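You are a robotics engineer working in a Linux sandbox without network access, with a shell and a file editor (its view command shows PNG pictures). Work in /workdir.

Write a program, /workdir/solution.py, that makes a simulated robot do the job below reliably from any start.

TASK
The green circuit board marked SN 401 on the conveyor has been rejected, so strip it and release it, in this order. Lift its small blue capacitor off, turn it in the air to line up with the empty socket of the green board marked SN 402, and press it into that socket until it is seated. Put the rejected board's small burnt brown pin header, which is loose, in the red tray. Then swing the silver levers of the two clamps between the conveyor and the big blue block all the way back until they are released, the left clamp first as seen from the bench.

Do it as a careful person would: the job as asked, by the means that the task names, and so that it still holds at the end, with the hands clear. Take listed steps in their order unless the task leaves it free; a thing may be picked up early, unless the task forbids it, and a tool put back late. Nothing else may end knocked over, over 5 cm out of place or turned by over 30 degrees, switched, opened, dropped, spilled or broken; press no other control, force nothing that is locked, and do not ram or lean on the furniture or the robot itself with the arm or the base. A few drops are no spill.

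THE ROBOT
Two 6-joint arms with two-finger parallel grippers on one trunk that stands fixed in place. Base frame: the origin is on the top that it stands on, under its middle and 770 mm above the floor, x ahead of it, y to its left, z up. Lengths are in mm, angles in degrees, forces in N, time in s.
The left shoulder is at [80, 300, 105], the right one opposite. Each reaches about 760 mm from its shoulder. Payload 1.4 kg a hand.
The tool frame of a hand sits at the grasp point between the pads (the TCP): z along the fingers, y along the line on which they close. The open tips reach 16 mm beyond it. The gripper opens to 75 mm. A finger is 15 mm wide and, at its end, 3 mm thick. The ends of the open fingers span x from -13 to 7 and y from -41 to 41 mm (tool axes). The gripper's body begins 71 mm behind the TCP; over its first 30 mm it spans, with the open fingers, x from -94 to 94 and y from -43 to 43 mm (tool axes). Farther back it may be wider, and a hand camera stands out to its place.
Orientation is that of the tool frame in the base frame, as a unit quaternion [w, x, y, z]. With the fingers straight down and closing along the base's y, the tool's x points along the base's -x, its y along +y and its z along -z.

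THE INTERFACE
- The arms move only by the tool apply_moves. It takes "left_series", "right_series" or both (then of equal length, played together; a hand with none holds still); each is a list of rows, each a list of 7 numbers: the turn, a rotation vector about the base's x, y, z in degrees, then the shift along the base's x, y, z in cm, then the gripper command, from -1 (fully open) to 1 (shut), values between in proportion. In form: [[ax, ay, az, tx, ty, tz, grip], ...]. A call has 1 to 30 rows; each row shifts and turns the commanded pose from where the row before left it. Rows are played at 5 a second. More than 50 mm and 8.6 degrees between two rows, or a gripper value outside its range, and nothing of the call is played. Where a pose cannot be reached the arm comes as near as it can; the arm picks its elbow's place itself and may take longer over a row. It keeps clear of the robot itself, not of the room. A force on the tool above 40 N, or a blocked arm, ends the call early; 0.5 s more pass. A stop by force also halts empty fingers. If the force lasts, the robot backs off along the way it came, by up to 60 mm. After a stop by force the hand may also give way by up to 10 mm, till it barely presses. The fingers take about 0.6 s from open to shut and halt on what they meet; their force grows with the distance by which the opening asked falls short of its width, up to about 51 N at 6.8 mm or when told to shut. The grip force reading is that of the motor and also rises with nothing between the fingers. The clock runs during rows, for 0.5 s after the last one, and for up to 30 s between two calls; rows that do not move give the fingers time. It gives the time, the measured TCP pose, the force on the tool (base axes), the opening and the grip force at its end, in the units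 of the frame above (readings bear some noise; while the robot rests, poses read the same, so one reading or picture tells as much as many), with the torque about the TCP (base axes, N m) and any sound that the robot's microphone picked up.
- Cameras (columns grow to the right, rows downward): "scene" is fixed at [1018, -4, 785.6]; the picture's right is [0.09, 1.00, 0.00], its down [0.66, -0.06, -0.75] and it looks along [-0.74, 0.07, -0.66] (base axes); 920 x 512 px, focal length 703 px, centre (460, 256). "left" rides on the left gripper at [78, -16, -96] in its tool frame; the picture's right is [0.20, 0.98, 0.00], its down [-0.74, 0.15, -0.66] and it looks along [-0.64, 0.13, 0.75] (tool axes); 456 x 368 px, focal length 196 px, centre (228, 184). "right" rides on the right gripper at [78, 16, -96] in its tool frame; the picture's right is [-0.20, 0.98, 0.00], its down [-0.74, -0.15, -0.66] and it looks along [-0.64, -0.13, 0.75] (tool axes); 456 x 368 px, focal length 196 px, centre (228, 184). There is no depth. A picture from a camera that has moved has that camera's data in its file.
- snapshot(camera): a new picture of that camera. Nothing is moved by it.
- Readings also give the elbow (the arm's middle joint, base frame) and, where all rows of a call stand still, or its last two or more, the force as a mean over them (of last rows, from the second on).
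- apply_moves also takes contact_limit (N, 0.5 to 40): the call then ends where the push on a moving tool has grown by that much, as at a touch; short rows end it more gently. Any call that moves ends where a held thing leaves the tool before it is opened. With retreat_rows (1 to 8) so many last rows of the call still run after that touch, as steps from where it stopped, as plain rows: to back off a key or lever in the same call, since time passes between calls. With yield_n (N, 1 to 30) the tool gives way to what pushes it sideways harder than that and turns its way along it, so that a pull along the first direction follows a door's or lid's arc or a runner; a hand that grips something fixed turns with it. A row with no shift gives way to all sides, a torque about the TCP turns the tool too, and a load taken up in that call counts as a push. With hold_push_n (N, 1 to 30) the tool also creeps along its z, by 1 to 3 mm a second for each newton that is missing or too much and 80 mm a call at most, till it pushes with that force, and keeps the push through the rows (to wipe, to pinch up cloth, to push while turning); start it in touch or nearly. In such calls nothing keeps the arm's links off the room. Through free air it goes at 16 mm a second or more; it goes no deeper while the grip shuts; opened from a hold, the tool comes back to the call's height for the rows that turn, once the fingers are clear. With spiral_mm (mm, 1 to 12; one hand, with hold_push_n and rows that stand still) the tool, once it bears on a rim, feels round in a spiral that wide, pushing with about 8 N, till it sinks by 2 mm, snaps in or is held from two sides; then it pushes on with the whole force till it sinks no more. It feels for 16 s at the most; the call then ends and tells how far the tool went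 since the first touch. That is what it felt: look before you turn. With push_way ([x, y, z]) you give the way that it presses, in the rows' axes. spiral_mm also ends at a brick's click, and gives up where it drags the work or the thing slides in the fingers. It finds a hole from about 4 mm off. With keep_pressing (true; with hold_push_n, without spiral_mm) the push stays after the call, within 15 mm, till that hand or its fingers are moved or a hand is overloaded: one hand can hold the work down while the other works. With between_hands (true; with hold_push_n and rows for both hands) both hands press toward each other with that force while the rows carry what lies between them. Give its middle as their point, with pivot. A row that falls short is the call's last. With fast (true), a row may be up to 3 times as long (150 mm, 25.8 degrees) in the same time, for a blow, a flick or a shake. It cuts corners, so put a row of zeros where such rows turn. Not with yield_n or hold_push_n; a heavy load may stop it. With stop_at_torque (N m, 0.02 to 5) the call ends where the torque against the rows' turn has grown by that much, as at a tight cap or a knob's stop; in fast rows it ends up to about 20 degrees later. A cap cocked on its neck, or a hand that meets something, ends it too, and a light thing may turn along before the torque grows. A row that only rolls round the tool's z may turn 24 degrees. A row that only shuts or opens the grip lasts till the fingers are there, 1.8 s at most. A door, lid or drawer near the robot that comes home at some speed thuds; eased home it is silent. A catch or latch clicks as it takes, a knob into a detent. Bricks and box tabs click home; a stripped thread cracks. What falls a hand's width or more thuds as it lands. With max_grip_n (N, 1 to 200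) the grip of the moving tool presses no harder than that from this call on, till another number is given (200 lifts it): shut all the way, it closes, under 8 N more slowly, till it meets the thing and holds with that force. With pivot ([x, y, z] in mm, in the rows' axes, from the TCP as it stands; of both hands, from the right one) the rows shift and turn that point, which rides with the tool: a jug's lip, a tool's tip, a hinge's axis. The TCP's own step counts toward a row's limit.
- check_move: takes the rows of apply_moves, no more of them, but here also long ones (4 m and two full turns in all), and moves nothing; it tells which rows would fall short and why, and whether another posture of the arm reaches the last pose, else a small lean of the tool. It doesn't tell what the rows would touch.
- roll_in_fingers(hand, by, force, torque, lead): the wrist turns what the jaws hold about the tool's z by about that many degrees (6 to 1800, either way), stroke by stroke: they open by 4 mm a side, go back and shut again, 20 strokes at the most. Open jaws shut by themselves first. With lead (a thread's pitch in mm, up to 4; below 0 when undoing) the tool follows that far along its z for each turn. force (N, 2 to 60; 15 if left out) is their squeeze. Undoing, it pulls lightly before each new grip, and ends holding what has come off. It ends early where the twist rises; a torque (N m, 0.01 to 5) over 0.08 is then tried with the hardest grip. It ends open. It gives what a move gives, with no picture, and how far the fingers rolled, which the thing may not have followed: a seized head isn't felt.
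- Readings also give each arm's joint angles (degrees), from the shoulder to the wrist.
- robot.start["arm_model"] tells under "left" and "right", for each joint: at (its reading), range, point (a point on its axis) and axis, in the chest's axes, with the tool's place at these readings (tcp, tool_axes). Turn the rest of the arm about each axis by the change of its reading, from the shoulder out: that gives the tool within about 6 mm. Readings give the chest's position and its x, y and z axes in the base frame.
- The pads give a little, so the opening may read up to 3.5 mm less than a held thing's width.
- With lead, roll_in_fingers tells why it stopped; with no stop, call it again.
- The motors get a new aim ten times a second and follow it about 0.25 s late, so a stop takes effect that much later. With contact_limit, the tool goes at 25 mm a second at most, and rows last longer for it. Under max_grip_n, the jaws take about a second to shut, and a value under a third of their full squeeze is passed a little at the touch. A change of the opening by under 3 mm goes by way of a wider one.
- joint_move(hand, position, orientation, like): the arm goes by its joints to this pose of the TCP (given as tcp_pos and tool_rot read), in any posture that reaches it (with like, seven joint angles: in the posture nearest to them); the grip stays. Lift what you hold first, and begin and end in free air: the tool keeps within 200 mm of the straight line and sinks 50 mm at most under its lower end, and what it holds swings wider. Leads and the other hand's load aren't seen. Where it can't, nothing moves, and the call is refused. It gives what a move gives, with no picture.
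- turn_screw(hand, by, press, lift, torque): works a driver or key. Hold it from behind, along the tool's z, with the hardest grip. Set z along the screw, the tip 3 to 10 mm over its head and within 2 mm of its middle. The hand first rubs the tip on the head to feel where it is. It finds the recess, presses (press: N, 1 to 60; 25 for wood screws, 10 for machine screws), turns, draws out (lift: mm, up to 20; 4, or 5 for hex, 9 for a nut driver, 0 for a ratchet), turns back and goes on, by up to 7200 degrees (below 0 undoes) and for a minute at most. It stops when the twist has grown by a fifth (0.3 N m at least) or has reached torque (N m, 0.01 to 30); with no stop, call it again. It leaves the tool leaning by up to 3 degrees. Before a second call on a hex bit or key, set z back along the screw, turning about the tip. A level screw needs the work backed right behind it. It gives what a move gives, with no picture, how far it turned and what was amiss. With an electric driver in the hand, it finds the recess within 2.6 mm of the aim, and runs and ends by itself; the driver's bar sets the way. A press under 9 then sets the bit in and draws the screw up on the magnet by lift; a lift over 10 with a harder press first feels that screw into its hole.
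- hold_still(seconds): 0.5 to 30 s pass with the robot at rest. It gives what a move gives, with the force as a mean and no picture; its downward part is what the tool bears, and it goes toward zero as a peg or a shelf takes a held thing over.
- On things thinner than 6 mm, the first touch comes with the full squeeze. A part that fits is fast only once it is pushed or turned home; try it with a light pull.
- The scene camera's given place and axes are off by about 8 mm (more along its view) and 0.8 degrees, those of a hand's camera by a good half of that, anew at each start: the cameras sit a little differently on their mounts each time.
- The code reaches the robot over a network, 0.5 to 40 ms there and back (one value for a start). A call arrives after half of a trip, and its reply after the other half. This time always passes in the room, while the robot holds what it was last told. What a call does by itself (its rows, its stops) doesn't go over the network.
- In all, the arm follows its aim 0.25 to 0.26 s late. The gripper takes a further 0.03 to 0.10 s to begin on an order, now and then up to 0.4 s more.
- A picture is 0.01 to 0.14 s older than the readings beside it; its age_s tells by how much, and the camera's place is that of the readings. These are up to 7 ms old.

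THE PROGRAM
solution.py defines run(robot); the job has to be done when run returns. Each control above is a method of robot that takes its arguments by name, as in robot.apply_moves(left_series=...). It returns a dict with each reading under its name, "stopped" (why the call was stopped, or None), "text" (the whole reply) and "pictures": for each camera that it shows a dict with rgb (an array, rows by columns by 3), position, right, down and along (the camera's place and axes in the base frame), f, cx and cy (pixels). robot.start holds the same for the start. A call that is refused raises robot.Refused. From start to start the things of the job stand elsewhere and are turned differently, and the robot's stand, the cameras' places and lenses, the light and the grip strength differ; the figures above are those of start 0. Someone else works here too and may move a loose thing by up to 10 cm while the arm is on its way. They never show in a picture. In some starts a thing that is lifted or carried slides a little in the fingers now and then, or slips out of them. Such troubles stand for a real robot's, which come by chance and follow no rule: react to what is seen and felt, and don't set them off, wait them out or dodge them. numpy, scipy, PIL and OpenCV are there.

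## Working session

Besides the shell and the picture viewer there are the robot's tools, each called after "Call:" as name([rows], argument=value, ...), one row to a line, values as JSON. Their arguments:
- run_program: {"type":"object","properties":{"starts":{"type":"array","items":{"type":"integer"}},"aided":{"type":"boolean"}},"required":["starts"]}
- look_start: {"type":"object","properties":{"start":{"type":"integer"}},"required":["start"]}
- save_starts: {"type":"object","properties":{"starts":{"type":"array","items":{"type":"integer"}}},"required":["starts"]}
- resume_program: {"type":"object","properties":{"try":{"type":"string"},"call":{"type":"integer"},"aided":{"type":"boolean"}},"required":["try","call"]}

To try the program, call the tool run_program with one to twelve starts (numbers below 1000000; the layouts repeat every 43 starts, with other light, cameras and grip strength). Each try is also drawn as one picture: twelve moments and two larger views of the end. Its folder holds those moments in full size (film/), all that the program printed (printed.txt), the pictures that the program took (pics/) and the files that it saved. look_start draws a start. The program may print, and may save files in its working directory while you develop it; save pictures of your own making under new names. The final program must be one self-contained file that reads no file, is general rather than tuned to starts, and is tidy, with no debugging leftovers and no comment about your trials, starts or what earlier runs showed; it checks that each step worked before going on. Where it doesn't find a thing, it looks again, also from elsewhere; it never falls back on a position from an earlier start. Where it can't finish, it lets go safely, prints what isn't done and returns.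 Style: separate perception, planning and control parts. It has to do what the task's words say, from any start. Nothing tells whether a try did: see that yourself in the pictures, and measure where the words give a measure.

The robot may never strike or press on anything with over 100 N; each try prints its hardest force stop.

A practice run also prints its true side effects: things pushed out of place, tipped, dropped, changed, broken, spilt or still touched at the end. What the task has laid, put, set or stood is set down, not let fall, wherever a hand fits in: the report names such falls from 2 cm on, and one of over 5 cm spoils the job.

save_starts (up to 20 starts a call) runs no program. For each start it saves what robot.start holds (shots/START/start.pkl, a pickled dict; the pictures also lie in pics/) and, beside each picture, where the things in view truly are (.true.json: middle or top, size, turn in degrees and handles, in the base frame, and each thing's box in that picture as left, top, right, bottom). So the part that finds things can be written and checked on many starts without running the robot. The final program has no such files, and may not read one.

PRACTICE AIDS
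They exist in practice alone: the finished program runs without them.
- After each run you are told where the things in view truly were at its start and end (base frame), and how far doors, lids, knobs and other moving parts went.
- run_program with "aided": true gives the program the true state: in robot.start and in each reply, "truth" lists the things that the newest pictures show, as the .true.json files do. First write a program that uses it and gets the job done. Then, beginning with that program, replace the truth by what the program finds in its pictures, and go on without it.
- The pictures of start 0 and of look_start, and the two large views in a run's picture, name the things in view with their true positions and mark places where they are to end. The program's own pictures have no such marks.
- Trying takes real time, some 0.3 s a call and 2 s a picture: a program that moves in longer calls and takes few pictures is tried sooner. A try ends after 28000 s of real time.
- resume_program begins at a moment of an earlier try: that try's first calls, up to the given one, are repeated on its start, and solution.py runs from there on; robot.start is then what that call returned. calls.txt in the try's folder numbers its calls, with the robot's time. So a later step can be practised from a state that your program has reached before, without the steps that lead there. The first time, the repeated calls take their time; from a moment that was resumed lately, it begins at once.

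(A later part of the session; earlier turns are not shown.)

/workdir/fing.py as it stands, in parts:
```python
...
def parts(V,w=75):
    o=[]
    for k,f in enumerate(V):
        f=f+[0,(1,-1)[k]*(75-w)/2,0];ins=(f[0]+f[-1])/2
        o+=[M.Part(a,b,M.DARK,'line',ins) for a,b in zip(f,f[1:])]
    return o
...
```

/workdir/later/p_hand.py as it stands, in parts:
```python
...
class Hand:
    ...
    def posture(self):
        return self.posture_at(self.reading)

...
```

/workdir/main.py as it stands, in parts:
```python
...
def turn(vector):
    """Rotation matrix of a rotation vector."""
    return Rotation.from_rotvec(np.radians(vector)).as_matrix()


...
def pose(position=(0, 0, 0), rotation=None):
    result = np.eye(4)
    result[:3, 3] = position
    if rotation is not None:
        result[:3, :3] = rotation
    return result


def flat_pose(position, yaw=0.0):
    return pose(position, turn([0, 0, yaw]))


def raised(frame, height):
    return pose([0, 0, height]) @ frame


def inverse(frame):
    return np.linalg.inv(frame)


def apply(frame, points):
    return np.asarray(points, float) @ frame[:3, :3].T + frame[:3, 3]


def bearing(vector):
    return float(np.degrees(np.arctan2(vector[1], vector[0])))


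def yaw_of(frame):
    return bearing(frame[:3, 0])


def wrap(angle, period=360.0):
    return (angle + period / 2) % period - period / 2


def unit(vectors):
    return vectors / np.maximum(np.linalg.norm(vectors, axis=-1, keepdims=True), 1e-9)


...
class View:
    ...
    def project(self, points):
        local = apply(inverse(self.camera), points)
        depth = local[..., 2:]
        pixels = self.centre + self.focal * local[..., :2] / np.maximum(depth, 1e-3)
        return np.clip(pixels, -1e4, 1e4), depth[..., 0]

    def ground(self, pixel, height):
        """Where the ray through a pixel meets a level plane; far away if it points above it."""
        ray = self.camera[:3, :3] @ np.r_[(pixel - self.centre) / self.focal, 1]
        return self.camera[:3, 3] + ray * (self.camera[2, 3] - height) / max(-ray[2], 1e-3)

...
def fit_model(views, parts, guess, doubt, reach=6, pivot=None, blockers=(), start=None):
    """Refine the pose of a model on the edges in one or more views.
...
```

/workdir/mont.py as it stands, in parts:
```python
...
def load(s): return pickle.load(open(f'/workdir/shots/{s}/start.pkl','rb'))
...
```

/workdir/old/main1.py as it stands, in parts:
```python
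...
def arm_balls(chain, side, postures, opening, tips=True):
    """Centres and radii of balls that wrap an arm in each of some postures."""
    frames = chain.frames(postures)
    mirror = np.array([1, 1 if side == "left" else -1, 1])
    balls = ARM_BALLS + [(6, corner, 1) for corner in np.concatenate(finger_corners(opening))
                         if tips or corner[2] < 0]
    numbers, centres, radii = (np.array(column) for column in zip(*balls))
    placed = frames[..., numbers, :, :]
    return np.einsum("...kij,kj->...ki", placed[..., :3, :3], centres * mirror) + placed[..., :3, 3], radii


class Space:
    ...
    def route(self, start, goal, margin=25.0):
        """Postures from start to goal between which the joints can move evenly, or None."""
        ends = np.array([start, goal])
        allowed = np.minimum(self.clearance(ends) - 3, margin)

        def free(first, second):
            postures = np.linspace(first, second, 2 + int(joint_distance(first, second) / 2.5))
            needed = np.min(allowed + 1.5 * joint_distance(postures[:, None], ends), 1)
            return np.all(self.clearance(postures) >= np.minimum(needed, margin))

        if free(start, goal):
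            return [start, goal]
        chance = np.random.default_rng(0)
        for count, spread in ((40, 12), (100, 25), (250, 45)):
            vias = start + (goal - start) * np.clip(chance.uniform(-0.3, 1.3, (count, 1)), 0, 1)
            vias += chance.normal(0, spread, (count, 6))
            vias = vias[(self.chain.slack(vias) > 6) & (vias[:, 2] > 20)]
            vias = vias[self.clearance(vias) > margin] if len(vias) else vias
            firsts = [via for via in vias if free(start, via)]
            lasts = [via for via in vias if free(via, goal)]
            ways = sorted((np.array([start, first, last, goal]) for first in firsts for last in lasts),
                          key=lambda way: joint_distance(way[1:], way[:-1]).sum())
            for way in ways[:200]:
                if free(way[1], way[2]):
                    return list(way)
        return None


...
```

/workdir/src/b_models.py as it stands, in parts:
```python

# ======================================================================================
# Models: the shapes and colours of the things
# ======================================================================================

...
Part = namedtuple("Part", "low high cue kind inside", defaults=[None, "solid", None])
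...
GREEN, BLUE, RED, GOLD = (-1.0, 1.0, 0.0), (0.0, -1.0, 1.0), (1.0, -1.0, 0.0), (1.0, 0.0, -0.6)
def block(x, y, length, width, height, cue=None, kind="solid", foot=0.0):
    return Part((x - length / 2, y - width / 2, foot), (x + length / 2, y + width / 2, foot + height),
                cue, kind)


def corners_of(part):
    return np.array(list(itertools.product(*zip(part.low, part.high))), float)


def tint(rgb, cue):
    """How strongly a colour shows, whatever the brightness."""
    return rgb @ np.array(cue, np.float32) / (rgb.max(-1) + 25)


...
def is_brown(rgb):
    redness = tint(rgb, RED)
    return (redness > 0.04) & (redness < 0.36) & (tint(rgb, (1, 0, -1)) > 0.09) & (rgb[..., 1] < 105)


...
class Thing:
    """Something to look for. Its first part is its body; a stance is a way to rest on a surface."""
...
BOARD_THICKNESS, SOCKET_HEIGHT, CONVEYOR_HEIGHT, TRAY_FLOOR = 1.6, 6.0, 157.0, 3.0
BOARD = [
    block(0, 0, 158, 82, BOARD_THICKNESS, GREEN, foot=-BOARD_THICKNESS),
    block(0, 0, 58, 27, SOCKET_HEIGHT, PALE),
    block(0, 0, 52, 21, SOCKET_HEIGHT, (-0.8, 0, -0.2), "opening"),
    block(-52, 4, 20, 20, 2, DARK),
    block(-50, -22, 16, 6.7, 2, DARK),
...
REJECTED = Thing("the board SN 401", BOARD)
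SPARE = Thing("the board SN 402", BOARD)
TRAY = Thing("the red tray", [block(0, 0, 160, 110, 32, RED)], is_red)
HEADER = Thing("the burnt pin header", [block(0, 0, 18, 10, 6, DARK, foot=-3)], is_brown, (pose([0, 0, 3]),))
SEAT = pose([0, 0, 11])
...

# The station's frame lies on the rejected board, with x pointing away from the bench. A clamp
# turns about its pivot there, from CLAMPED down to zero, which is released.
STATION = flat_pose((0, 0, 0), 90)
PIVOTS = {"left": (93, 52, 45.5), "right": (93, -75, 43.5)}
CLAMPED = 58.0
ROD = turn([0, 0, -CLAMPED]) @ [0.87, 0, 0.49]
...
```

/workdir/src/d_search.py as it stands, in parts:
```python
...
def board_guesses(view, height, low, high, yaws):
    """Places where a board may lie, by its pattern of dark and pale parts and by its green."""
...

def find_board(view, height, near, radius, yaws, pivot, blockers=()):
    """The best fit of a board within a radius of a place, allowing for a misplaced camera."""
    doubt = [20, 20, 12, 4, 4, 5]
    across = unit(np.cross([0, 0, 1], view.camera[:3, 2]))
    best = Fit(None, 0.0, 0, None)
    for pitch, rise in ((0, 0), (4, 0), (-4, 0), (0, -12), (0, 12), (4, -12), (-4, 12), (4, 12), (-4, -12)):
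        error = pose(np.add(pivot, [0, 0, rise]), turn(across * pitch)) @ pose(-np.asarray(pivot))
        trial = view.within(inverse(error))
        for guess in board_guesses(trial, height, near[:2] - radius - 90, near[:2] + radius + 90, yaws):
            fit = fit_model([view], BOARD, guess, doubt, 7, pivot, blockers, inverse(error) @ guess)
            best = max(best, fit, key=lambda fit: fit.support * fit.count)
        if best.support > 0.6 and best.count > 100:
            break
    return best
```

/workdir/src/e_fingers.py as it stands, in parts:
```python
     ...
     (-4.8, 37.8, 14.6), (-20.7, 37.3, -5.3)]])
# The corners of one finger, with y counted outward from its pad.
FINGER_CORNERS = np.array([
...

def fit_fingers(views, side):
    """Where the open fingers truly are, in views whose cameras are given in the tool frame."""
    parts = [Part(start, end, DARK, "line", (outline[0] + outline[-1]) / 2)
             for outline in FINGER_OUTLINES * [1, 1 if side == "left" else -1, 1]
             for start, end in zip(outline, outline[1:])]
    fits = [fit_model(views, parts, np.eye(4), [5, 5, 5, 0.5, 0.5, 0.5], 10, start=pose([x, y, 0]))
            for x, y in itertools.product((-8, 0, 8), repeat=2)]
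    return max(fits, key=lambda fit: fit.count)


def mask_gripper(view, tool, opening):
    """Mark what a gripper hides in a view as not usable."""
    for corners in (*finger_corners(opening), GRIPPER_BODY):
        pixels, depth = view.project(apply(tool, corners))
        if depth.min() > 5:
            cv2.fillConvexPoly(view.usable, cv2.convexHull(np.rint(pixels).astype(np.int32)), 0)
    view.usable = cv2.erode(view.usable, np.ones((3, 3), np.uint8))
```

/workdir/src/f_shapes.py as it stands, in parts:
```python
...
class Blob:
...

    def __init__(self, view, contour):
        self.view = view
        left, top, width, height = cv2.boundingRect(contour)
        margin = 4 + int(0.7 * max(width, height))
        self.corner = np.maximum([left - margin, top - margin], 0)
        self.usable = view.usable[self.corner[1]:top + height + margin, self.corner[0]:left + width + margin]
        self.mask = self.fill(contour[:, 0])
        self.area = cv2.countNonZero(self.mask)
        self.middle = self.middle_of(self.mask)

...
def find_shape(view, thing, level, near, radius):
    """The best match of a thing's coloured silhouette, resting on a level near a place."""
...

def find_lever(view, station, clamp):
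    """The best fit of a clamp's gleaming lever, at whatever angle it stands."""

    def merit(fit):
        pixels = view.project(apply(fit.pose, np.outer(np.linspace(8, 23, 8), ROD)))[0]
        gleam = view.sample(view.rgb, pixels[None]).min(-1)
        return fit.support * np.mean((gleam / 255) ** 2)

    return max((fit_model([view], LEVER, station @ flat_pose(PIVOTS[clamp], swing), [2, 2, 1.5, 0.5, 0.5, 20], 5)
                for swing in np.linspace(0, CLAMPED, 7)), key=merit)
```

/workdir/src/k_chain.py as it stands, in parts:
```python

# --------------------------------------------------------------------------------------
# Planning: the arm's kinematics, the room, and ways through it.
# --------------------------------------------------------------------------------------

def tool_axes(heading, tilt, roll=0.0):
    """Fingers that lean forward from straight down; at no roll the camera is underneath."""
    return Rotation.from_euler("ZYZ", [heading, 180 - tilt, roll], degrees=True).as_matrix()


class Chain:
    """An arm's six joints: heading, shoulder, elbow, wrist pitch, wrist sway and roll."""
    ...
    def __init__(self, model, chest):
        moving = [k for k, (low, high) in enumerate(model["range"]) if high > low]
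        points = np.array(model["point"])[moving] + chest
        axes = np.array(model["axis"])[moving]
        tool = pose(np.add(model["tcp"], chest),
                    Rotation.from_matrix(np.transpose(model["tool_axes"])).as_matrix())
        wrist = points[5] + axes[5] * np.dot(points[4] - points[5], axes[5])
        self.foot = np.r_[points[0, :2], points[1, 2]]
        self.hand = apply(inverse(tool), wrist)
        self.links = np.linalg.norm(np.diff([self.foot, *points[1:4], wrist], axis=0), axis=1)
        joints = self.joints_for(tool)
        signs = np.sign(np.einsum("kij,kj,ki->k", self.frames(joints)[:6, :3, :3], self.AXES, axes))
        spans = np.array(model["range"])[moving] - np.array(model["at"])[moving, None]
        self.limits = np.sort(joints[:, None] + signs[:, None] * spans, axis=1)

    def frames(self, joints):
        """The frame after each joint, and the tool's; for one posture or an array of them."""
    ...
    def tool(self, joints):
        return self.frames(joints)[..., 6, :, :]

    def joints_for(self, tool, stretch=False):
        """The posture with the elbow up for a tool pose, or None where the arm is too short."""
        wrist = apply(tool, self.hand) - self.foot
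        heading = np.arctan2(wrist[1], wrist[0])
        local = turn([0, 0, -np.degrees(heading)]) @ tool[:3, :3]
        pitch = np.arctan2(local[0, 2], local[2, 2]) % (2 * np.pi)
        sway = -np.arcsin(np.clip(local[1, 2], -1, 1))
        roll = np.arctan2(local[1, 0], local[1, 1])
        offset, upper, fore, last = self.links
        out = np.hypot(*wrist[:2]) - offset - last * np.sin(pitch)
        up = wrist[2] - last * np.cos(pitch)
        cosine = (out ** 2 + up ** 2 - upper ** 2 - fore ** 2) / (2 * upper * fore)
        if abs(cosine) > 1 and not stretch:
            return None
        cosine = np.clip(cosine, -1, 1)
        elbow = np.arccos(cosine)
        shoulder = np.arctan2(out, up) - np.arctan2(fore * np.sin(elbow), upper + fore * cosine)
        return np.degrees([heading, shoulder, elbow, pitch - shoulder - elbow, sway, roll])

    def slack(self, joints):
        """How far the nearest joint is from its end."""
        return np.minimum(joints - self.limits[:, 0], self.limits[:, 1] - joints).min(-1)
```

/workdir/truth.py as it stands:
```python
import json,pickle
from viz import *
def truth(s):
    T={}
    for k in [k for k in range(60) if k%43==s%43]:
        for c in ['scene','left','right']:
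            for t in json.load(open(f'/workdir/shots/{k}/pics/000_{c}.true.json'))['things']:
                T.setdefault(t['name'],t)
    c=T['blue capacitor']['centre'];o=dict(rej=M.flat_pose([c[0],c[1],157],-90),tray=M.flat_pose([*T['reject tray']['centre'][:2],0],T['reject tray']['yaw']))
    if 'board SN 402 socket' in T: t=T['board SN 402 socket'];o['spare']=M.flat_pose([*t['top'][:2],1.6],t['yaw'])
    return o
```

View /workdir/v/m.png

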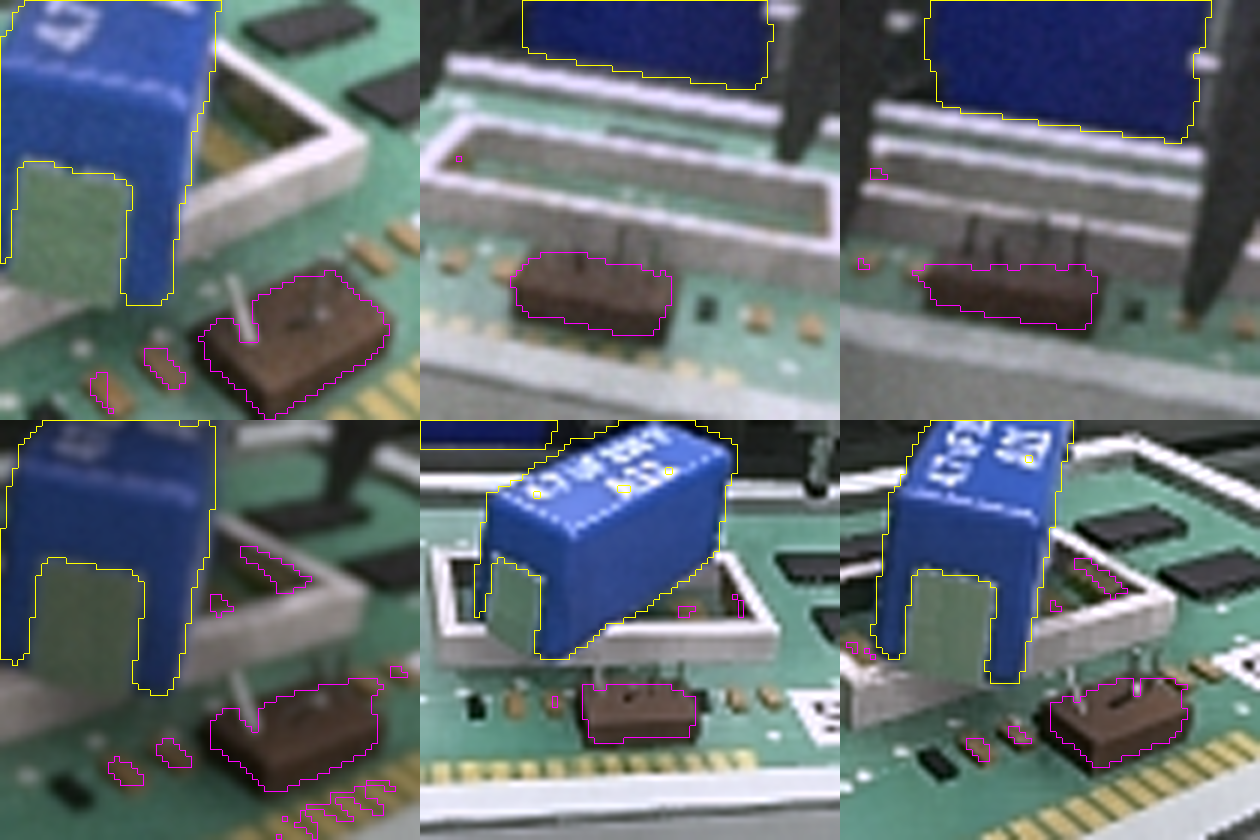

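```bash
cd /workdir && python - <<'E'
s=open('/workdir/src/b_models.py').read()
a=s.index('HEADER = Thing');b=s.index("# The station's frame")
s=s[:a]+'''HEADER = Thing("the burnt pin header", [block(0, 0, 17.5, 9.8, 4.8, (-0.3, -0.6, -0.1), foot=-2.5)],
               is_brown, (pose([0, 0, 2.5]),))
SEAT = pose([0, 0, 11])
CAPACITOR = Thing(
    "the capacitor",
    [block(0, 0, 48.4, 18.3, 21.3, BLUE, foot=-10.5)]
    + [block(end, 0, 1, 10, 12.4, (0, 1, -1), foot=-11) for end in (-24.5, 24.5)],
    is_blue, (SEAT, raised(SEAT, SOCKET_HEIGHT)))

'''+s[b:]
s=s.replace("(redness > 0.04) & (redness < 0.36) & (tint(rgb, (1, 0, -1)) > 0.09)","(redness > 0.02) & (redness < 0.36) & (tint(rgb, (1, 0, -1)) > 0.07)")
open('/workdir/src/b_models.py','w').write(s)

s=open('/workdir/src/e_fingers.py').read()
a=s.index('# The corners of one finger');b=s.index('def fit_fingers')
s=s[:a]+'''# Cuts through a finger: their z, the x of its back, and its thickness. Its front is at x = 7.
FINGER_CUTS = np.array([(16, -5, 3), (8, -11, 5), (0, -17, 7), (-8, -23, 9), (-20, -31, 14),
                        (-32, -39, 20), (-46, -48, 28), (-66, -52, 27)], float)
GRIPPER_BODY = Part((-94, -48, -101), (8, 48, -66))
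FULL_OPENING = 75.0


def finger_corners(opening):
    corners = np.array([(x, opening / 2 + y, z) for z, back, thickness in FINGER_CUTS
                        for x, y in ((7, 0), (7, thickness), (back, 0), (back, 0.4 * thickness))])
    return corners, corners * [1, -1, 1]


def finger_boxes(opening):
    return [Part(np.minimum(low, high), np.maximum(low, high)) for corners in finger_corners(opening + 2)
            for low, high in zip(corners[1::4], corners[6::4])]


'''+s[b:]
s=s.replace("(*finger_corners(opening), GRIPPER_BODY)","(*finger_corners(opening), corners_of(GRIPPER_BODY))")
s+='''

def fit_held(view, thing, held, opening):
    """Where a thing lies between the fingers, in a view whose camera is given in the tool frame."""
    view.usable = np.ones_like(view.usable)
    blockers = [(finger_boxes(opening), np.eye(4))]
    fit = fit_model([view], thing.parts, held, [2, 0.7, 2, 1, 3, 1], 4, blockers=blockers)
    if fit.support < 0.7:
        slid = [pose([x, 0, z], turn([0, pitch, 0])) @ held
                for x, z, pitch in itertools.product((-6, 0, 6), (-6, 0, 6), (-15, 0, 15))]
        fits = [fit_model([view], thing.parts, guess, [4, 0.7, 4, 1, 8, 1], 6, blockers=blockers)
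                for guess in slid]
        fit = max(fit, *fits, key=lambda fit: fit.support * fit.count)
    return fit
'''
open('/workdir/src/e_fingers.py','w').write(s)

s=open('/workdir/src/f_shapes.py').read()
s=s.replace('''def find_lever(''','''def colour_share(view, thing, frame):
    """How much of what a view shows of a thing's silhouette has the thing's colour."""
    pixels, depth = view.project(apply(frame, thing.corners))
    hull = cv2.convexHull(np.rint(pixels).astype(np.int32))
    inside = cv2.fillConvexPoly(np.zeros_like(view.usable), hull, 1) & view.usable
    if depth.min() < 10 or inside.sum() < 0.4 * cv2.contourArea(hull):
        return 0.0
    return float(np.mean(thing.colour(view.rgb[inside > 0])))


def find_lever(''')
open('/workdir/src/f_shapes.py','w').write(s)
E
cat > src/g_cell.py <<'E'


class Cell:
    """What is known of where the things are and how the levers stand, kept up from views."""

    def __init__(self):
        self.places = {}
        self.swings = dict.fromkeys(PIVOTS, CLAMPED)

    @property
    def station(self):
        return self.places[REJECTED] @ STATION

    def lever(self, clamp, swing=None):
        return self.station @ flat_pose(PIVOTS[clamp], self.swings[clamp] if swing is None else swing)

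    def bearer(self, position):
        """The board or tray that lies under a position, if any."""
        for thing in (TRAY, SPARE, REJECTED):
            if thing in self.places:
                local = apply(inverse(self.places[thing]), position)
                if np.all(np.abs(local[:2]) < thing.parts[0].high[:2]) and local[2] > -20:
                    return thing
        return None

    def level_under(self, position):
        bearer = self.bearer(position)
        if bearer is None:
            return CONVEYOR_HEIGHT if position[2] > CONVEYOR_HEIGHT - 20 else 0.0
        return self.places[bearer][2, 3] + (TRAY_FLOOR if bearer is TRAY else 0)

    def put(self, thing, place):
        """Note where a thing is; what lies on it goes with it."""
        for rider in (CAPACITOR, HEADER):
            if rider in self.places and self.bearer(self.places[rider][:3, 3]) is thing:
                self.places[rider] = place @ inverse(self.places[thing]) @ self.places[rider]
        self.places[thing] = place

    def blockers(self, *things):
        return [(thing.parts, self.places[thing]) for thing in things if thing in self.places]

    def read_overview(self, view, things):
        """Look for some things in a view of the whole cell. Gives those that were found."""
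        found = []
        for thing in things:
            if thing is REJECTED:
                place = self.overview_board(view, CONVEYOR_HEIGHT, (400, -450), (780, 450), range(-120, -59, 5))
            elif thing is SPARE:
                place = self.overview_board(view, BOARD_THICKNESS, (-100, -600), (500, 600), range(0, 360, 6))
            else:
                place = self.find_loose(view, thing, np.array([300, 0, 0]), 650)
            if place is not None:
                self.put(thing, place)
                found.append(thing)
        return found

    @staticmethod
    def overview_board(view, height, low, high, yaws):
        fits = [fit_model([view], BOARD, guess, [10, 10, 8, 1, 1, 5], 4)
                for guess in board_guesses(view, height, low, high, yaws)]
        best = max(fits, key=lambda fit: fit.support, default=None)
        if best is None or best.support < 0.45:
            return None
        middle = view.ground(view.project(best.pose[:3, 3])[0], height)
        return flat_pose(middle, yaw_of(best.pose))

    def find_board(self, view, board, near, pivot, radius):
        """A board's pose in a hand's view, whose camera may be off about a pivot, or None."""
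        blockers = self.blockers(CAPACITOR, HEADER)
        if board in self.places:
            fit = fit_model([view], BOARD, self.places[board], [4, 4, 3, 1.5, 1.5, 1.5], 6, pivot, blockers)
            if fit.support > 0.65 and fit.count > 80:
                return fit.pose
        if radius > 0:
            height, yaws = ((CONVEYOR_HEIGHT, range(-120, -59, 5)) if board is REJECTED
                            else (BOARD_THICKNESS, range(0, 360, 6)))
            fit = search_board(view, height, near, radius, yaws, pivot, blockers)
            if fit.support > 0.55 and fit.count > 80:
                return fit.pose
        return None

    def find_loose(self, view, thing, near, radius):
        """The pose of the tray or of a small part within a radius of a place, or None."""
        known = self.places.get(thing)
        levels = {0.0} if thing is TRAY else {0.0, CONVEYOR_HEIGHT}
        if known is not None and thing is not TRAY:
            level = self.level_under(known[:3, 3])
            levels = {level} | {other for other in levels if abs(other - level) > 20}
        guesses = []
        for level in levels:
            match = find_shape(view, thing, level, near, radius)
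            if match.overlap > 0.6 and match.shown > 0.45 and self.can_rest(match.pose, level):
                guesses.append((match.overlap, match.pose))
        if thing is TRAY:
            return guesses[0][1] if guesses else None
        if known is not None:
            guesses.append((0.0, known))
        best, place = 0.5, None
        for overlap, guess in guesses:
            fit = fit_model([view], thing.parts, guess, [2.5, 2.5, 0.6, 0.7, 0.7, 6], 4,
                            blockers=self.blockers(REJECTED, SPARE))
            merit = max(fit.support, 0.7 * overlap) + 0.2 * overlap
            if merit > best and (overlap or fit.support > 0.7) and colour_share(view, thing, fit.pose) > 0.4:
                best, place = merit, fit.pose
        return place

    def can_rest(self, place, level):
        """Whether the bench or the conveyor, whichever is on that level, lies under a place."""
        if REJECTED not in self.places:
            return True
        depth = apply(inverse(self.station), place[:3, 3])[0]
        return -110 < depth < 85 if level > CONVEYOR_HEIGHT / 2 else depth < BENCH_EDGE
E
sed -i 's/^def find_board(/def search_board(/' src/d_search.py
python - <<'E'
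s=open('/workdir/src/b_models.py').read()
s=s.replace("STATION = flat_pose((0, 0, 0), 90)\n","STATION = flat_pose((0, 0, 0), 90)\nBENCH_EDGE = -170.0\n")
open('/workdir/src/b_models.py','w').write(s)
s=open('/workdir/src/k_chain.py').read()
s=s.replace('''# --------------------------------------------------------------------------------------
# Planning: the arm's kinematics, the room, and ways through it.
# --------------------------------------------------------------------------------------''','''# ======================================================================================
# Planning
# ======================================================================================''')
a=s.index('    def joints_for');b=s.index('    def slack')
s=s[:a]+'''    def joints_for(self, tools):
        """The posture, elbow up, for one or more tool poses; stretched out where they are too far."""
        tools = np.asarray(tools)
        x, y, z = np.moveaxis(tools[..., :3, :3] @ self.hand + tools[..., :3, 3] - self.foot, -1, 0)
        heading = np.arctan2(y, x)
        cos, sin = np.cos(heading)[..., None], np.sin(heading)[..., None]
        ahead = cos * tools[..., 0, :3] + sin * tools[..., 1, :3]
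        across = cos * tools[..., 1, :3] - sin * tools[..., 0, :3]
        pitch = np.arctan2(ahead[..., 2], tools[..., 2, 2]) % (2 * np.pi)
        sway = -np.arcsin(np.clip(across[..., 2], -1, 1))
        roll = np.arctan2(across[..., 0], across[..., 1])
        offset, upper, fore, last = self.links
        out, up = np.hypot(x, y) - offset - last * np.sin(pitch), z - last * np.cos(pitch)
        elbow = np.arccos(np.clip((out ** 2 + up ** 2 - upper ** 2 - fore ** 2) / (2 * upper * fore), -1, 1))
        shoulder = np.arctan2(out, up) - np.arctan2(fore * np.sin(elbow), upper + fore * np.cos(elbow))
        return np.degrees(np.stack([heading, shoulder, elbow, pitch - shoulder - elbow, sway, roll], -1))

'''+s[b:]
s=s.replace('''        self.limits = np.sort(joints[:, None] + signs[:, None] * spans, axis=1)
''','''        self.limits = np.sort(joints[:, None] + signs[:, None] * spans, axis=1)
        self.limits[2, 0] = self.LEAST_BEND
''').replace('''float)

    def __init__''','''float)
    LEAST_BEND = 15.0

    def __init__''')
open('/workdir/src/k_chain.py','w').write(s)
E
cat > src/l_room.py <<'E'


# The furniture, in the station's frame.
FURNITURE = [
    Part((-82, -900, -400), (500, 900, 2)), Part((-105, -900, -400), (-82, 900, -12)),
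    Part((245, -200, 0), (500, 250, 200)),
    Part((86, 46, 0), (128, 114, 36)), Part((86, -82, 0), (128, -13, 34)),
    Part((-570, 425, -160), (-220, 900, -10)), Part((-620, -900, -160), (-190, -505, -60))]
# Where furniture may stand as long as the station has not been found, in the base frame.
UNSEEN_FURNITURE = [Part((410, -900, 0), (900, 900, 215)), Part((-200, 340, 0), (410, 900, 150)),
                    Part((-200, -900, 0), (410, -380, 100))]
BENCH_AND_POLE = [block(0, 0, 3000, 3000, 100, foot=-100), block(0, 0, 36, 36, 1000), block(0, 0, 84, 84, 95)]
CLAMP_ARM = [Part((-4, -4, -8), (4, 52, 0)), Part((-17, 40, -45), (4, 55, 0))]
CLAMP_HANDLE = [Part((-4, -22, 0), (15, 4, 15))]
BULK = {
    REJECTED: BOARD[1:2], SPARE: BOARD[:2], CAPACITOR: CAPACITOR.parts[:1],
    HEADER: [block(0, 0, 18, 10, 11, foot=-2.5)],
    TRAY: [block(x, y, length, width, 32) for x, y, length, width in
           [(78, 0, 4, 110), (-78, 0, 4, 110), (0, 53, 160, 4), (0, -53, 160, 4)]]}

# Balls round an arm: (number of the joint frame, centre, radius). The tool's frame is number 6.
ARM_BALLS = [(1, (0, 0, 130), 42), (2, (0, 0, 0), 48), (2, (-20, 0, 65), 45), (2, (-20, 0, 125), 42),
             (2, (-10, 0, 190), 42), (3, (0, 0, 0), 42), (3, (-40, 0, 74), 36), (4, (0, 0, 0), 36),
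             (6, (-44, 0, -125), 34), (6, (-68, -22, -82), 30), (6, (-68, 22, -82), 30),
             (6, (-18, -22, -84), 28), (6, (-18, 22, -84), 28), (6, (-62, 0, -52), 20),
             (6, (10, 0, -118), 16), (6, (45, -10, -112), 14), (6, (85, -17, -103), 15)]
FOOT_BALLS = np.array([(0, 0, -85, 40), (0, 0, -45, 40), (0, 0, 0, 45)], float)


def obstacles(cell, without=None):
    """The boxes that an arm has to keep clear of, as (parts, pose)."""
    boxes = [(BENCH_AND_POLE, np.eye(4))]
    boxes += [(BULK[thing], place) for thing, place in cell.places.items() if thing is not without]
    if REJECTED not in cell.places:
        return boxes + [(UNSEEN_FURNITURE, np.eye(4))]
    boxes += [(CLAMP_ARM + CLAMP_HANDLE, cell.lever(clamp)) for clamp in PIVOTS if clamp != without]
    return boxes + [(FURNITURE, cell.station)]


class Body:
    """An arm with its fingers and its load, wrapped in balls."""

    def __init__(self, chain, side, opening, load=()):
        self.chain = chain
        fingers = np.concatenate(finger_corners(opening))
        balls = [(number, np.multiply(centre, [1, 1 if side == "left" else -1, 1]), radius)
                 for number, centre, radius in ARM_BALLS] + [(6, point, 0) for point in (*fingers, *load)]
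        self.numbers, self.centres, self.radii = (np.array(column) for column in zip(*balls))
        self.tips = np.r_[np.zeros(len(ARM_BALLS)), fingers[:, 2] >= 0, np.ones(len(load))] > 0

    def centres_in(self, postures):
        frames = self.chain.frames(postures)[..., self.numbers, :3, :]
        return np.einsum("...kij,kj->...ki", frames[..., :3], self.centres) + frames[..., 3]

    def balls(self, posture):
        arm = np.c_[self.centres_in(posture), self.radii][:len(ARM_BALLS)]
        return np.r_[arm, FOOT_BALLS + [*self.chain.foot, 0]]


def joint_distance(first, second):
    return np.linalg.norm((first - second) * [1, 1, 0.8, 0.5, 0.4, 0.3], axis=-1)


class Space:
    """The free space of one arm among boxes and the balls of the other arm."""

    def __init__(self, body, boxes, balls):
        self.body, self.chain = body, body.chain
        pairs = [(part, frame) for parts, frame in boxes for part in parts]
        self.into = inverse([frame @ pose(np.add(part.low, part.high) / 2) for part, frame in pairs])
        self.halves = np.array([np.subtract(part.high, part.low) / 2 for part, _ in pairs])
        self.balls = np.r_[balls, FOOT_BALLS + [*self.chain.foot, 0]]

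    def clearance(self, postures, touching=False):
        """The least gap in each posture. When `touching`, the tips and the load may graze a floor."""
        centres = self.body.centres_in(np.atleast_2d(postures))
        grazing = self.body.tips & touching
        centres[:, grazing, 2] += 5
        gaps = np.full(centres.shape[:2], np.inf)
        for into, half in zip(self.into, self.halves):
            beyond = np.abs(apply(into, centres)) - half
            gaps = np.minimum(gaps, np.linalg.norm(np.maximum(beyond, 0), axis=-1) + np.minimum(beyond.max(-1), 0))
        for ball in self.balls:
            gaps = np.minimum(gaps, np.linalg.norm(centres - ball[:3], axis=-1) - ball[3])
        gaps -= self.body.radii
        return np.where(grazing & (gaps > 0), np.inf, gaps).min(-1)

    def ease(self, tools, margin=12.0, touching=True):
        """For each series of tool poses, how well the arm can take them all: 1 with room to spare."""
        postures = self.chain.joints_for(tools)
        ease = np.minimum(self.chain.slack(postures).min(-1) / 10, 1)
        for index in range(postures.shape[1]):
            open_to = ease > 0
            if open_to.any():
                ease[open_to] = np.minimum(ease[open_to], self.clearance(postures[open_to, index], touching) / margin)
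        return ease

    def route(self, start, goal, margin=25.0):
        """Postures from start to goal between which the joints can move evenly, or None."""
        ends = np.array([start, goal])
        allowed = np.minimum(self.clearance(ends) - 3, margin)

        def free(first, second):
            postures = np.linspace(first, second, 2 + int(joint_distance(first, second) / 2.5))
            needed = np.min(allowed + 1.5 * joint_distance(postures[:, None], ends), 1)
            return np.all(self.clearance(postures) >= np.minimum(needed, margin))

        if free(start, goal):
            return [start, goal]
        chance = np.random.default_rng(0)
        for count, spread in ((40, 12), (100, 25), (250, 45)):
            vias = start + (goal - start) * np.clip(chance.uniform(-0.3, 1.3, (count, 1)), 0, 1)
            vias += chance.normal(0, spread, (count, 6))
            vias = vias[(self.chain.slack(vias) > 6) & (self.clearance(vias) > margin)]
            firsts = [via for via in vias if free(start, via)]
            lasts = [via for via in vias if free(via, goal)]
            ways = sorted((np.array([start, first, last, goal]) for first in firsts for last in lasts),
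                          key=lambda way: joint_distance(way[1:], way[:-1]).sum())
            for way in ways[:200]:
                if free(way[1], way[2]):
                    return list(way)
        return None
E
cat > src/m_plans.py <<'E'


FEASIBLE = 0.3
Grasp = namedtuple("Grasp", "tool width cost")


def best_of(ease, costs):
    """The index of the feasible choice whose ease most outweighs its cost, or None."""
    if len(ease) == 0 or ease.max() < FEASIBLE:
        return None
    return int(np.argmax(np.where(ease < FEASIBLE, -np.inf, ease - costs)))


def approach(tools):
    """For one or more tool poses: hovering behind and above, close above, and the pose itself."""
    series = np.stack([tools] * 3, -3)
    series[..., 0, :2, 3] -= 40 * tools[..., :2, 2]
    series[..., :2, 2, 3] += [40, 16]
    return series


def plan_view_of(space, target, distance, lean=0.0, aside=0.0):
    """A tool pose from which the hand's camera sees a place, as near to a wanted lean as may be."""
    outward = bearing(target - space.chain.foot)
    choices = list(itertools.product(range(0, 71, 5), range(-60, 61, 20), (1, 1.3, 0.75)))
    tools = np.array([pose(target, tool_axes(outward + swing, tilt)) @ pose([-25, 0, -distance * scale])
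                      for tilt, swing, scale in choices])
    costs = np.array([abs(tilt - lean) / 150 + abs(swing - aside) / 200 + abs(scale - 1) / 2
                      for tilt, swing, scale in choices])
    best = best_of(space.ease(tools[:, None], 40, False) - 0.3, costs)
    return None if best is None else tools[best]


def grasps_for(thing):
    """Ways to take a small part from above: across its width or its length, at any lean."""
    length, width, _ = np.ptp(thing.corners, axis=0)
    floor, side_cost, end_cost = (-1.0, 0.0, 0.25) if thing is CAPACITOR else (-3.0, 0.3, 0.0)
    grasps = []
    for heading, tilt in itertools.product(range(0, 360, 90), range(-10, 67, 2)):
        axes = tool_axes(heading, tilt)
        pad, lowest = axes @ [1, 0, 9], min((axes @ [x, 0, 16])[2] for x in (-5, 7))
        span, cost = (length, end_cost) if heading % 180 else (width, side_cost)
        grasps.append(Grasp(pose([-pad[0], -pad[1], floor - lowest], axes), span, cost + abs(tilt - 20) / 120))
    return grasps


def opening_for(width):
    return min(width + 10 + 0.7 * width, FULL_OPENING)


def targets_for(thing, cell):
    """The poses in which a small part may be left, and what each costs."""
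    if thing is CAPACITOR:
        return np.array([cell.places[SPARE] @ flat_pose((0, 0, 0), yaw) @ SEAT for yaw in (0, 180)]), np.zeros(2)
    choices = list(itertools.product((-45, 0, 45), (-20, 0, 20), range(0, 360, 30), (0, -25, 25)))
    targets = [cell.places[TRAY] @ flat_pose([x, y, TRAY_FLOOR + 4.5 + abs(roll) / 10], yaw)
               @ pose(rotation=turn([roll, 0, 0])) for x, y, yaw, roll in choices]
    return np.array(targets), np.array([abs(x) / 250 + abs(y) / 120 + abs(roll) / 200 for x, y, _, roll in choices])


def plan_placing(space, held, targets, costs):
    """Where to leave a held part, and how easy that is; None if no target can be reached."""
    tools = targets @ inverse(held)
    ease = space.ease(approach(tools))
    best = best_of(ease, costs + np.degrees(np.arccos(-tools[:, 2, 2])) / 200)
    return (None, ease.max()) if best is None else (best, ease[best])


def plan_picks(space_for, sides, thing, cell, direct=True):
    """The grasps that lift a part, the best first, as (merit, side, grasp).

    If `direct`, only those with which the same hand can also leave it at its target.
    """
    targets, costs = targets_for(thing, cell)
    grasps, picks = grasps_for(thing), []
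    for side, width in itertools.product(sides, {grasp.width for grasp in grasps}):
        space = space_for(side, opening_for(width), thing)
        fitting = [grasp for grasp in grasps if grasp.width == width]
        eases = space.ease(approach(cell.places[thing] @ np.array([grasp.tool for grasp in fitting])))
        for ease, grasp in sorted(zip(eases, fitting), key=lambda pair: pair[1].cost - pair[0]):
            if ease < FEASIBLE or (picks and ease - grasp.cost < max(pick[0] for pick in picks)):
                continue
            if direct:
                ease = min(ease, plan_placing(space, inverse(grasp.tool), targets, costs)[1])
            if ease >= FEASIBLE:
                picks.append((ease - grasp.cost, side, grasp))
    return sorted(picks, key=lambda pick: -pick[0])


def free_spots(cell):
    """Places on the bench where a small part can be set down and taken again."""
    spots = np.array([(x, y, 0) for x in range(150, 400, 35) for y in range(-315, 316, 35)], float)
    free = apply(inverse(cell.station), spots)[:, 0] < BENCH_EDGE - 45
    for thing in (SPARE, TRAY):
        beyond = np.abs(apply(inverse(cell.places[thing]), spots)[:, :2]) - thing.parts[0].high[:2]
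        free &= beyond.max(1) > 50
    return spots[free]


def plan_stopover(space_for, side, thing, held, width, cell):
    """A pose on the bench that the holding hand reaches, and from which the target can be reached.

    The part is set down already lined up with its target wherever that is possible.
    """
    targets, _ = targets_for(thing, cell)
    turns = np.arange(0, 360, 30)
    choices = list(itertools.product(free_spots(cell), turns))
    stops = np.array([flat_pose(spot, yaw_of(targets[0]) + angle) @ thing.stances[0] for spot, angle in choices])
    if len(stops) == 0:
        return None
    ease = space_for(side, opening_for(width), thing).ease(approach(stops @ inverse(held)))
    merits = ease - np.array([abs(wrap(angle, 180)) / 100 for _, angle in choices])
    merits -= np.linalg.norm((stops - targets[0])[:, :2, 3], axis=1) / 1500
    trial, best, best_merit = copy.copy(cell), None, -np.inf
    for index in [index for index in np.argsort(-merits) if ease[index] >= FEASIBLE][:40]:
        trial.places = {**cell.places, thing: stops[index]}
        onward = plan_picks(space_for, ("left", "right"), thing, trial)
        if onward and min(merits[index], onward[0][0]) > best_merit:
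            best, best_merit = stops[index], min(merits[index], onward[0][0])
        if best_merit > min(0.7, merits[index]):
            break
    return best


def plan_press(space, top):
    """A pose in which the shut fingers bear on a point, under the wrist so that it does not give."""
    outward = bearing(top - space.chain.foot)
    choices = list(itertools.product((10, 20, 0), range(-90, 91, 30)))
    tools = np.array([pose(top, tool_axes(outward + swing, tilt)) @ pose([-5, 0, -16]) for tilt, swing in choices])
    best = best_of(space.ease(approach(tools)), np.array([abs(tilt - 10) / 40 + abs(swing) / 400 for tilt, swing in choices]))
    return None if best is None else tools[best]


LEVER_OPENING, OVERSWING = 20.0, 7.0


def lever_grip(lever, heading, tilt):
    """The tool pose that holds a lever's rod flat between the pads."""
    rod, along = lever[:3, :3] @ ROD, tool_axes(heading, tilt)[:, 2]
    across = unit(np.cross(rod, along))
    axes = np.c_[np.cross(across, along), across, along]
    return pose(lever[:3, 3] + 19 * rod, axes) @ pose([-1, 0, -8])


def lever_approach(grip):
    return np.array([raised(grip @ pose([0, 0, -back]), up) for back, up in ((60, 25), (25, 10), (0, 0))])


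Swing = namedtuple("Swing", "side headings tilt")


def swing_grips(swing, cell, clamp, angles):
    """The tool poses that take a lever through some angles."""
    headings = np.interp(angles, (0, CLAMPED), swing.headings)
    return [lever_grip(cell.lever(clamp, angle), heading, swing.tilt) for angle, heading in zip(angles, headings)]


def plan_swing(space_for, sides, cell, clamp):
    """The hand, and its lean and headings, that swing a lever all the way back most easily."""
    angles = np.linspace(cell.swings[clamp], -OVERSWING, 6)
    swings, eases, costs = [], [], []
    for side in sides:
        spaces = [space_for(side, LEVER_OPENING if index in (0, 5) else 7, clamp,
                            [(CLAMP_ARM, cell.lever(clamp, max(angle, 0)))]) for index, angle in enumerate(angles)]
        outward = bearing(cell.lever(clamp)[:3, 3] - spaces[0].chain.foot)
        choices = list(itertools.product((-15, 0, 15, 30), (-15, 0, 15), range(40, 85, 2)))
        own = [Swing(side, (outward + last, outward + first), tilt) for first, last, tilt in choices]
        grips = [swing_grips(swing, cell, clamp, angles) for swing in own]
        series = [np.array([lever_approach(poses[index]) if index in (0, 5) else [poses[index]] for poses in grips])
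                  for index in range(len(angles))]
        swings += own
        eases += list(np.min([space.ease(tools, 8) for space, tools in zip(spaces, series)], 0))
        costs += [(abs(first) + abs(last)) / 300 + tilt / 100 for first, last, tilt in choices]
    best = best_of(np.array(eases), np.array(costs))
    return None if best is None else swings[best]
E
sh build.sh; export OMP_NUM_THREADS=1; cat > t16.py <<'E'
from truth import *
import time,sys
np.set_printoptions(precision=0,suppress=True,linewidth=170)
st=load(0);ch={h:M.Chain(st['arm_model'][h],np.array(st['chest position'])) for h in('left','right')}
def mk(s,rej=None):
    T=truth(s);c=M.Cell();R=T['rej'] if rej is None else M.flat_pose([*rej,157],-90)
    c.places={M.REJECTED:R,M.SPARE:T['spare'],M.TRAY:T['tray'],M.CAPACITOR:R@M.flat_pose([0,0,17],42),M.HEADER:R@M.pose([0,-29,2.5])}
    def sf(side,op,without=None,extra=()):
        o=ch['right' if side=='left' else 'left']
        return M.Space(M.Body(ch[side],side,op),M.obstacles(c,without)+list(extra),M.FOOT_BALLS+[*o.foot,0])
    return c,sf
def desc(p):
    if not p: return 'none'
    m,side,g=p[0];return f"{side[0]} w{g.width:.0f} t{np.degrees(np.arccos(-g.tool[2,2])):.0f} m{m:.2f}"
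if __name__=='__main__':
  for s in range(43):
    if 'spare' not in truth(s): continue
    c,sf=mk(s);line=f'{s} {c.places[M.REJECTED][:2,3]}'
    for th in (M.CAPACITOR,M.HEADER):
        t=time.time();p=M.plan_picks(sf,ch,th,c);line+=' | '+desc(p)
        if not p:
            p=M.plan_picks(sf,ch,th,c,False);line+=' > '+desc(p)
            if p:
                stp=M.plan_stopover(sf,p[0][1],th,M.inverse(p[0][2].tool),p[0][2].width,c)
                if stp is None: line+=' NO STOP'
                else: c.places[th]=stp;line+=f' stop {stp[:2,3]} {M.wrap(M.yaw_of(stp)-M.yaw_of(c.places[M.SPARE]),180):.0f} '+desc(M.plan_picks(sf,ch,th,c))
        line+=' %.1fs'%(time.time()-t);c.places[M.CAPACITOR]=c.places[M.SPARE]@M.SEAT
    print(line)
E
python t16.py
```

```text
0 [524. 124.] | l w18 t36 m0.87 0.1s | l w18 t30 m0.92 0.3s
1 [574.  24.] | l w18 t50 m0.75 0.1s | l w18 t46 m0.78 0.2s
2 [574. 124.] | l w18 t46 m0.78 0.1s | l w18 t36 m0.87 0.1s
3 [524.  74.] | l w18 t38 m0.85 0.1s | l w18 t42 m0.82 0.5s
4 [574.  74.] | l w18 t48 m0.77 0.1s | l w18 t40 m0.83 0.3s
5 [524.  74.] | l w18 t38 m0.85 0.1s | l w18 t32 m0.90 0.6s
6 [574.  24.] | l w18 t50 m0.75 0.1s | l w18 t46 m0.78 0.3s
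7 [524.  74.] | l w18 t38 m0.85 0.1s | l w18 t32 m0.90 0.4s
8 [524.  74.] | l w18 t38 m0.85 0.1s | l w18 t32 m0.90 0.2s
9 [524.  74.] | l w18 t38 m0.85 0.1s | l w18 t32 m0.90 0.3s
10 [524. 124.] | l w18 t36 m0.69 0.1s | l w18 t30 m0.92 0.3s
11 [574.  24.] | l w18 t50 m0.33 0.1s | l w18 t46 m0.78 0.2s
12 [574.  74.] | l w18 t48 m0.77 0.1s | l w18 t40 m0.83 0.2s
13 [524.  24.] | l w18 t42 m0.82 0.1s | l w18 t38 m0.85 0.3s
14 [574.  74.] | l w18 t48 m0.77 0.1s | l w18 t40 m0.83 0.2s
15 [574.  74.] | none > l w18 t48 m0.77 stop [220. 140.] 0 r w18 t20 m1.00 1.0s | l w18 t40 m0.83 0.3s
16 [574.  74.] | l w18 t46 m0.27 0.1s | l w18 t40 m0.83 0.3s
17 [574. 124.] | l w18 t46 m0.78 0.1s | l w18 t36 m0.87 0.2s
18 [524.  74.] | l w18 t38 m0.85 0.1s | l w18 t32 m0.90 0.2s
19 [524.  74.] | l w18 t38 m0.85 0.1s | l w18 t32 m0.90 0.3s
20 [574.  24.] | l w18 t50 m0.48 0.1s | l w18 t46 m0.78 0.3s
21 [524. 124.] | l w18 t36 m0.65 0.1s | l w18 t30 m0.92 0.3s
22 [524.  74.] | l w18 t38 m0.85 0.1s | l w18 t32 m0.90 0.4s
23 [524.  24.] | l w18 t42 m0.82 0.1s | r w18 t46 m0.78 0.7s
25 [524.  74.] | l w18 t38 m0.85 0.1s | l w18 t32 m0.90 0.3s
26 [524. 124.] | l w18 t36 m0.87 0.1s | l w18 t30 m0.92 0.3s
27 [524.  74.] | none > l w18 t38 m0.85 stop [220. 140.] 0 r w18 t20 m1.00 1.3s | l w18 t32 m0.90 0.4s
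28 [524.  74.] | l w18 t38 m0.85 0.1s | r w18 t54 m0.68 0.8s
29 [574.  74.] | l w18 t48 m0.77 0.1s | l w18 t40 m0.83 0.3s
30 [574.  74.] | l w18 t48 m0.77 0.1s | r w18 t60 m0.46 0.6s
31 [524.  74.] | none > l w18 t38 m0.85 stop [185. 140.] 0 r w18 t16 m0.97 1.4s | l w18 t32 m0.90 0.4s
33 [574.  24.] | l w18 t50 m0.75 0.1s | r w18 t52 m0.72 0.4s
34 [524.  74.] | l w18 t38 m0.85 0.1s | l w18 t32 m0.90 0.4s
35 [574. -76.] | none > r w48 t46 m0.53 stop [150. 105.] 0 l w18 t20 m1.00 1.2s | r w18 t40 m0.83 0.4s
36 [524.  74.] | l w18 t38 m0.85 0.1s | l w18 t32 m0.90 0.3s
37 [524.  74.] | l w18 t38 m0.85 0.1s | l w18 t32 m0.90 0.2s
38 [524.  74.] | r w48 t50 m0.46 0.1s | l w18 t32 m0.90 0.3s
39 [574.  24.] | l w18 t50 m0.75 0.1s | l w18 t46 m0.78 0.3s
40 [524. 124.] | l w18 t36 m0.87 0.1s | l w18 t30 m0.92 0.2s
41 [524.  74.] | l w18 t38 m0.85 0.1s | l w18 t32 m0.90 0.4s
42 [524.  74.] | l w18 t38 m0.85 0.1s | l w18 t32 m0.90 0.4s
```

```bash
cd /workdir && export OMP_NUM_THREADS=1; cat > t17.py <<'E'
from t16 import *
for cx in (524,574):
  for cy in (174,124,74,24,-26,-76):
    c,sf=mk(0,(cx,cy));c.places[M.CAPACITOR]=c.places[M.SPARE]@M.SEAT;del c.places[M.HEADER];line=f'{cx} {cy}';t=time.time()
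    for k in M.PIVOTS:
        line+=' | '+k
        for sides in (['left'],['right']):
            w=M.plan_swing(sf,sides,c,k)
            if w is None: line+=' none';continue
            out=M.bearing(c.lever(k)[:3,3]-ch[w.side].foot);A=np.linspace(58,-7,6);G=M.swing_grips(w,c,k,A)
            cl=[sf(w.side,20 if i in(0,5) else 7,k,[(M.CLAMP_ARM,c.lever(k,max(a,0)))]).clearance(ch[w.side].joints_for(g),True)[0] for i,(a,g) in enumerate(zip(A,G))]
            line+=f' {w.side[0]}:t{w.tilt} h{np.array(w.headings[::-1])-out} c{min(cl):.0f} e{ch[w.side].joints_for(np.array(G))[:,2].min():.0f}'
        c.swings[k]=0
    print(line,'%.1f'%(time.time()-t))
E
python t17.py
```

```text
524 174 | left l:t52 h[0. 0.] c14 e37 none | right l:t54 h[0. 0.] c13 e25 r:t72 h[0. 0.] c10 e25 5.7
524 124 | left l:t52 h[0. 0.] c14 e32 none | right l:t58 h[0. 0.] c12 e27 r:t66 h[0. 0.] c11 e26 5.8
524 74 | left l:t54 h[0. 0.] c13 e30 r:t76 h[  0. -15.] c5 e24 | right l:t62 h[0. 0.] c8 e25 r:t62 h[0. 0.] c12 e30 5.9
524 24 | left l:t56 h[0. 0.] c13 e26 r:t70 h[  0. -15.] c10 e28 | right none r:t58 h[0. 0.] c13 e31 5.7
524 -26 | left l:t60 h[0. 0.] c12 e26 r:t64 h[0. 0.] c12 e27 | right none r:t54 h[0. 0.] c14 e28 5.6
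524 -76 | left l:t64 h[0. 0.] c9 e22 r:t60 h[0. 0.] c12 e29 | right none r:t52 h[0. 0.] c14 e30 6.2
574 174 | left l:t58 h[0. 0.] c12 e25 none | right l:t64 h[ 0. 15.] c8 e24 none 4.1
574 124 | left l:t60 h[0. 0.] c12 e27 none | right none r:t82 h[15.  0.] c7 e26 4.3
574 74 | left l:t62 h[0. 0.] c11 e25 none | right none r:t72 h[0. 0.] c8 e30 4.1
574 24 | left l:t66 h[0. 0.] c5 e28 none | right none r:t68 h[0. 0.] c10 e31 4.2
574 -26 | left none r:t74 h[  0. -15.] c8 e26 | right none r:t64 h[0. 0.] c11 e30 4.1
574 -76 | left none r:t70 h[0. 0.] c9 e30 | right none r:t62 h[0. 0.] c11 e32 3.8
```

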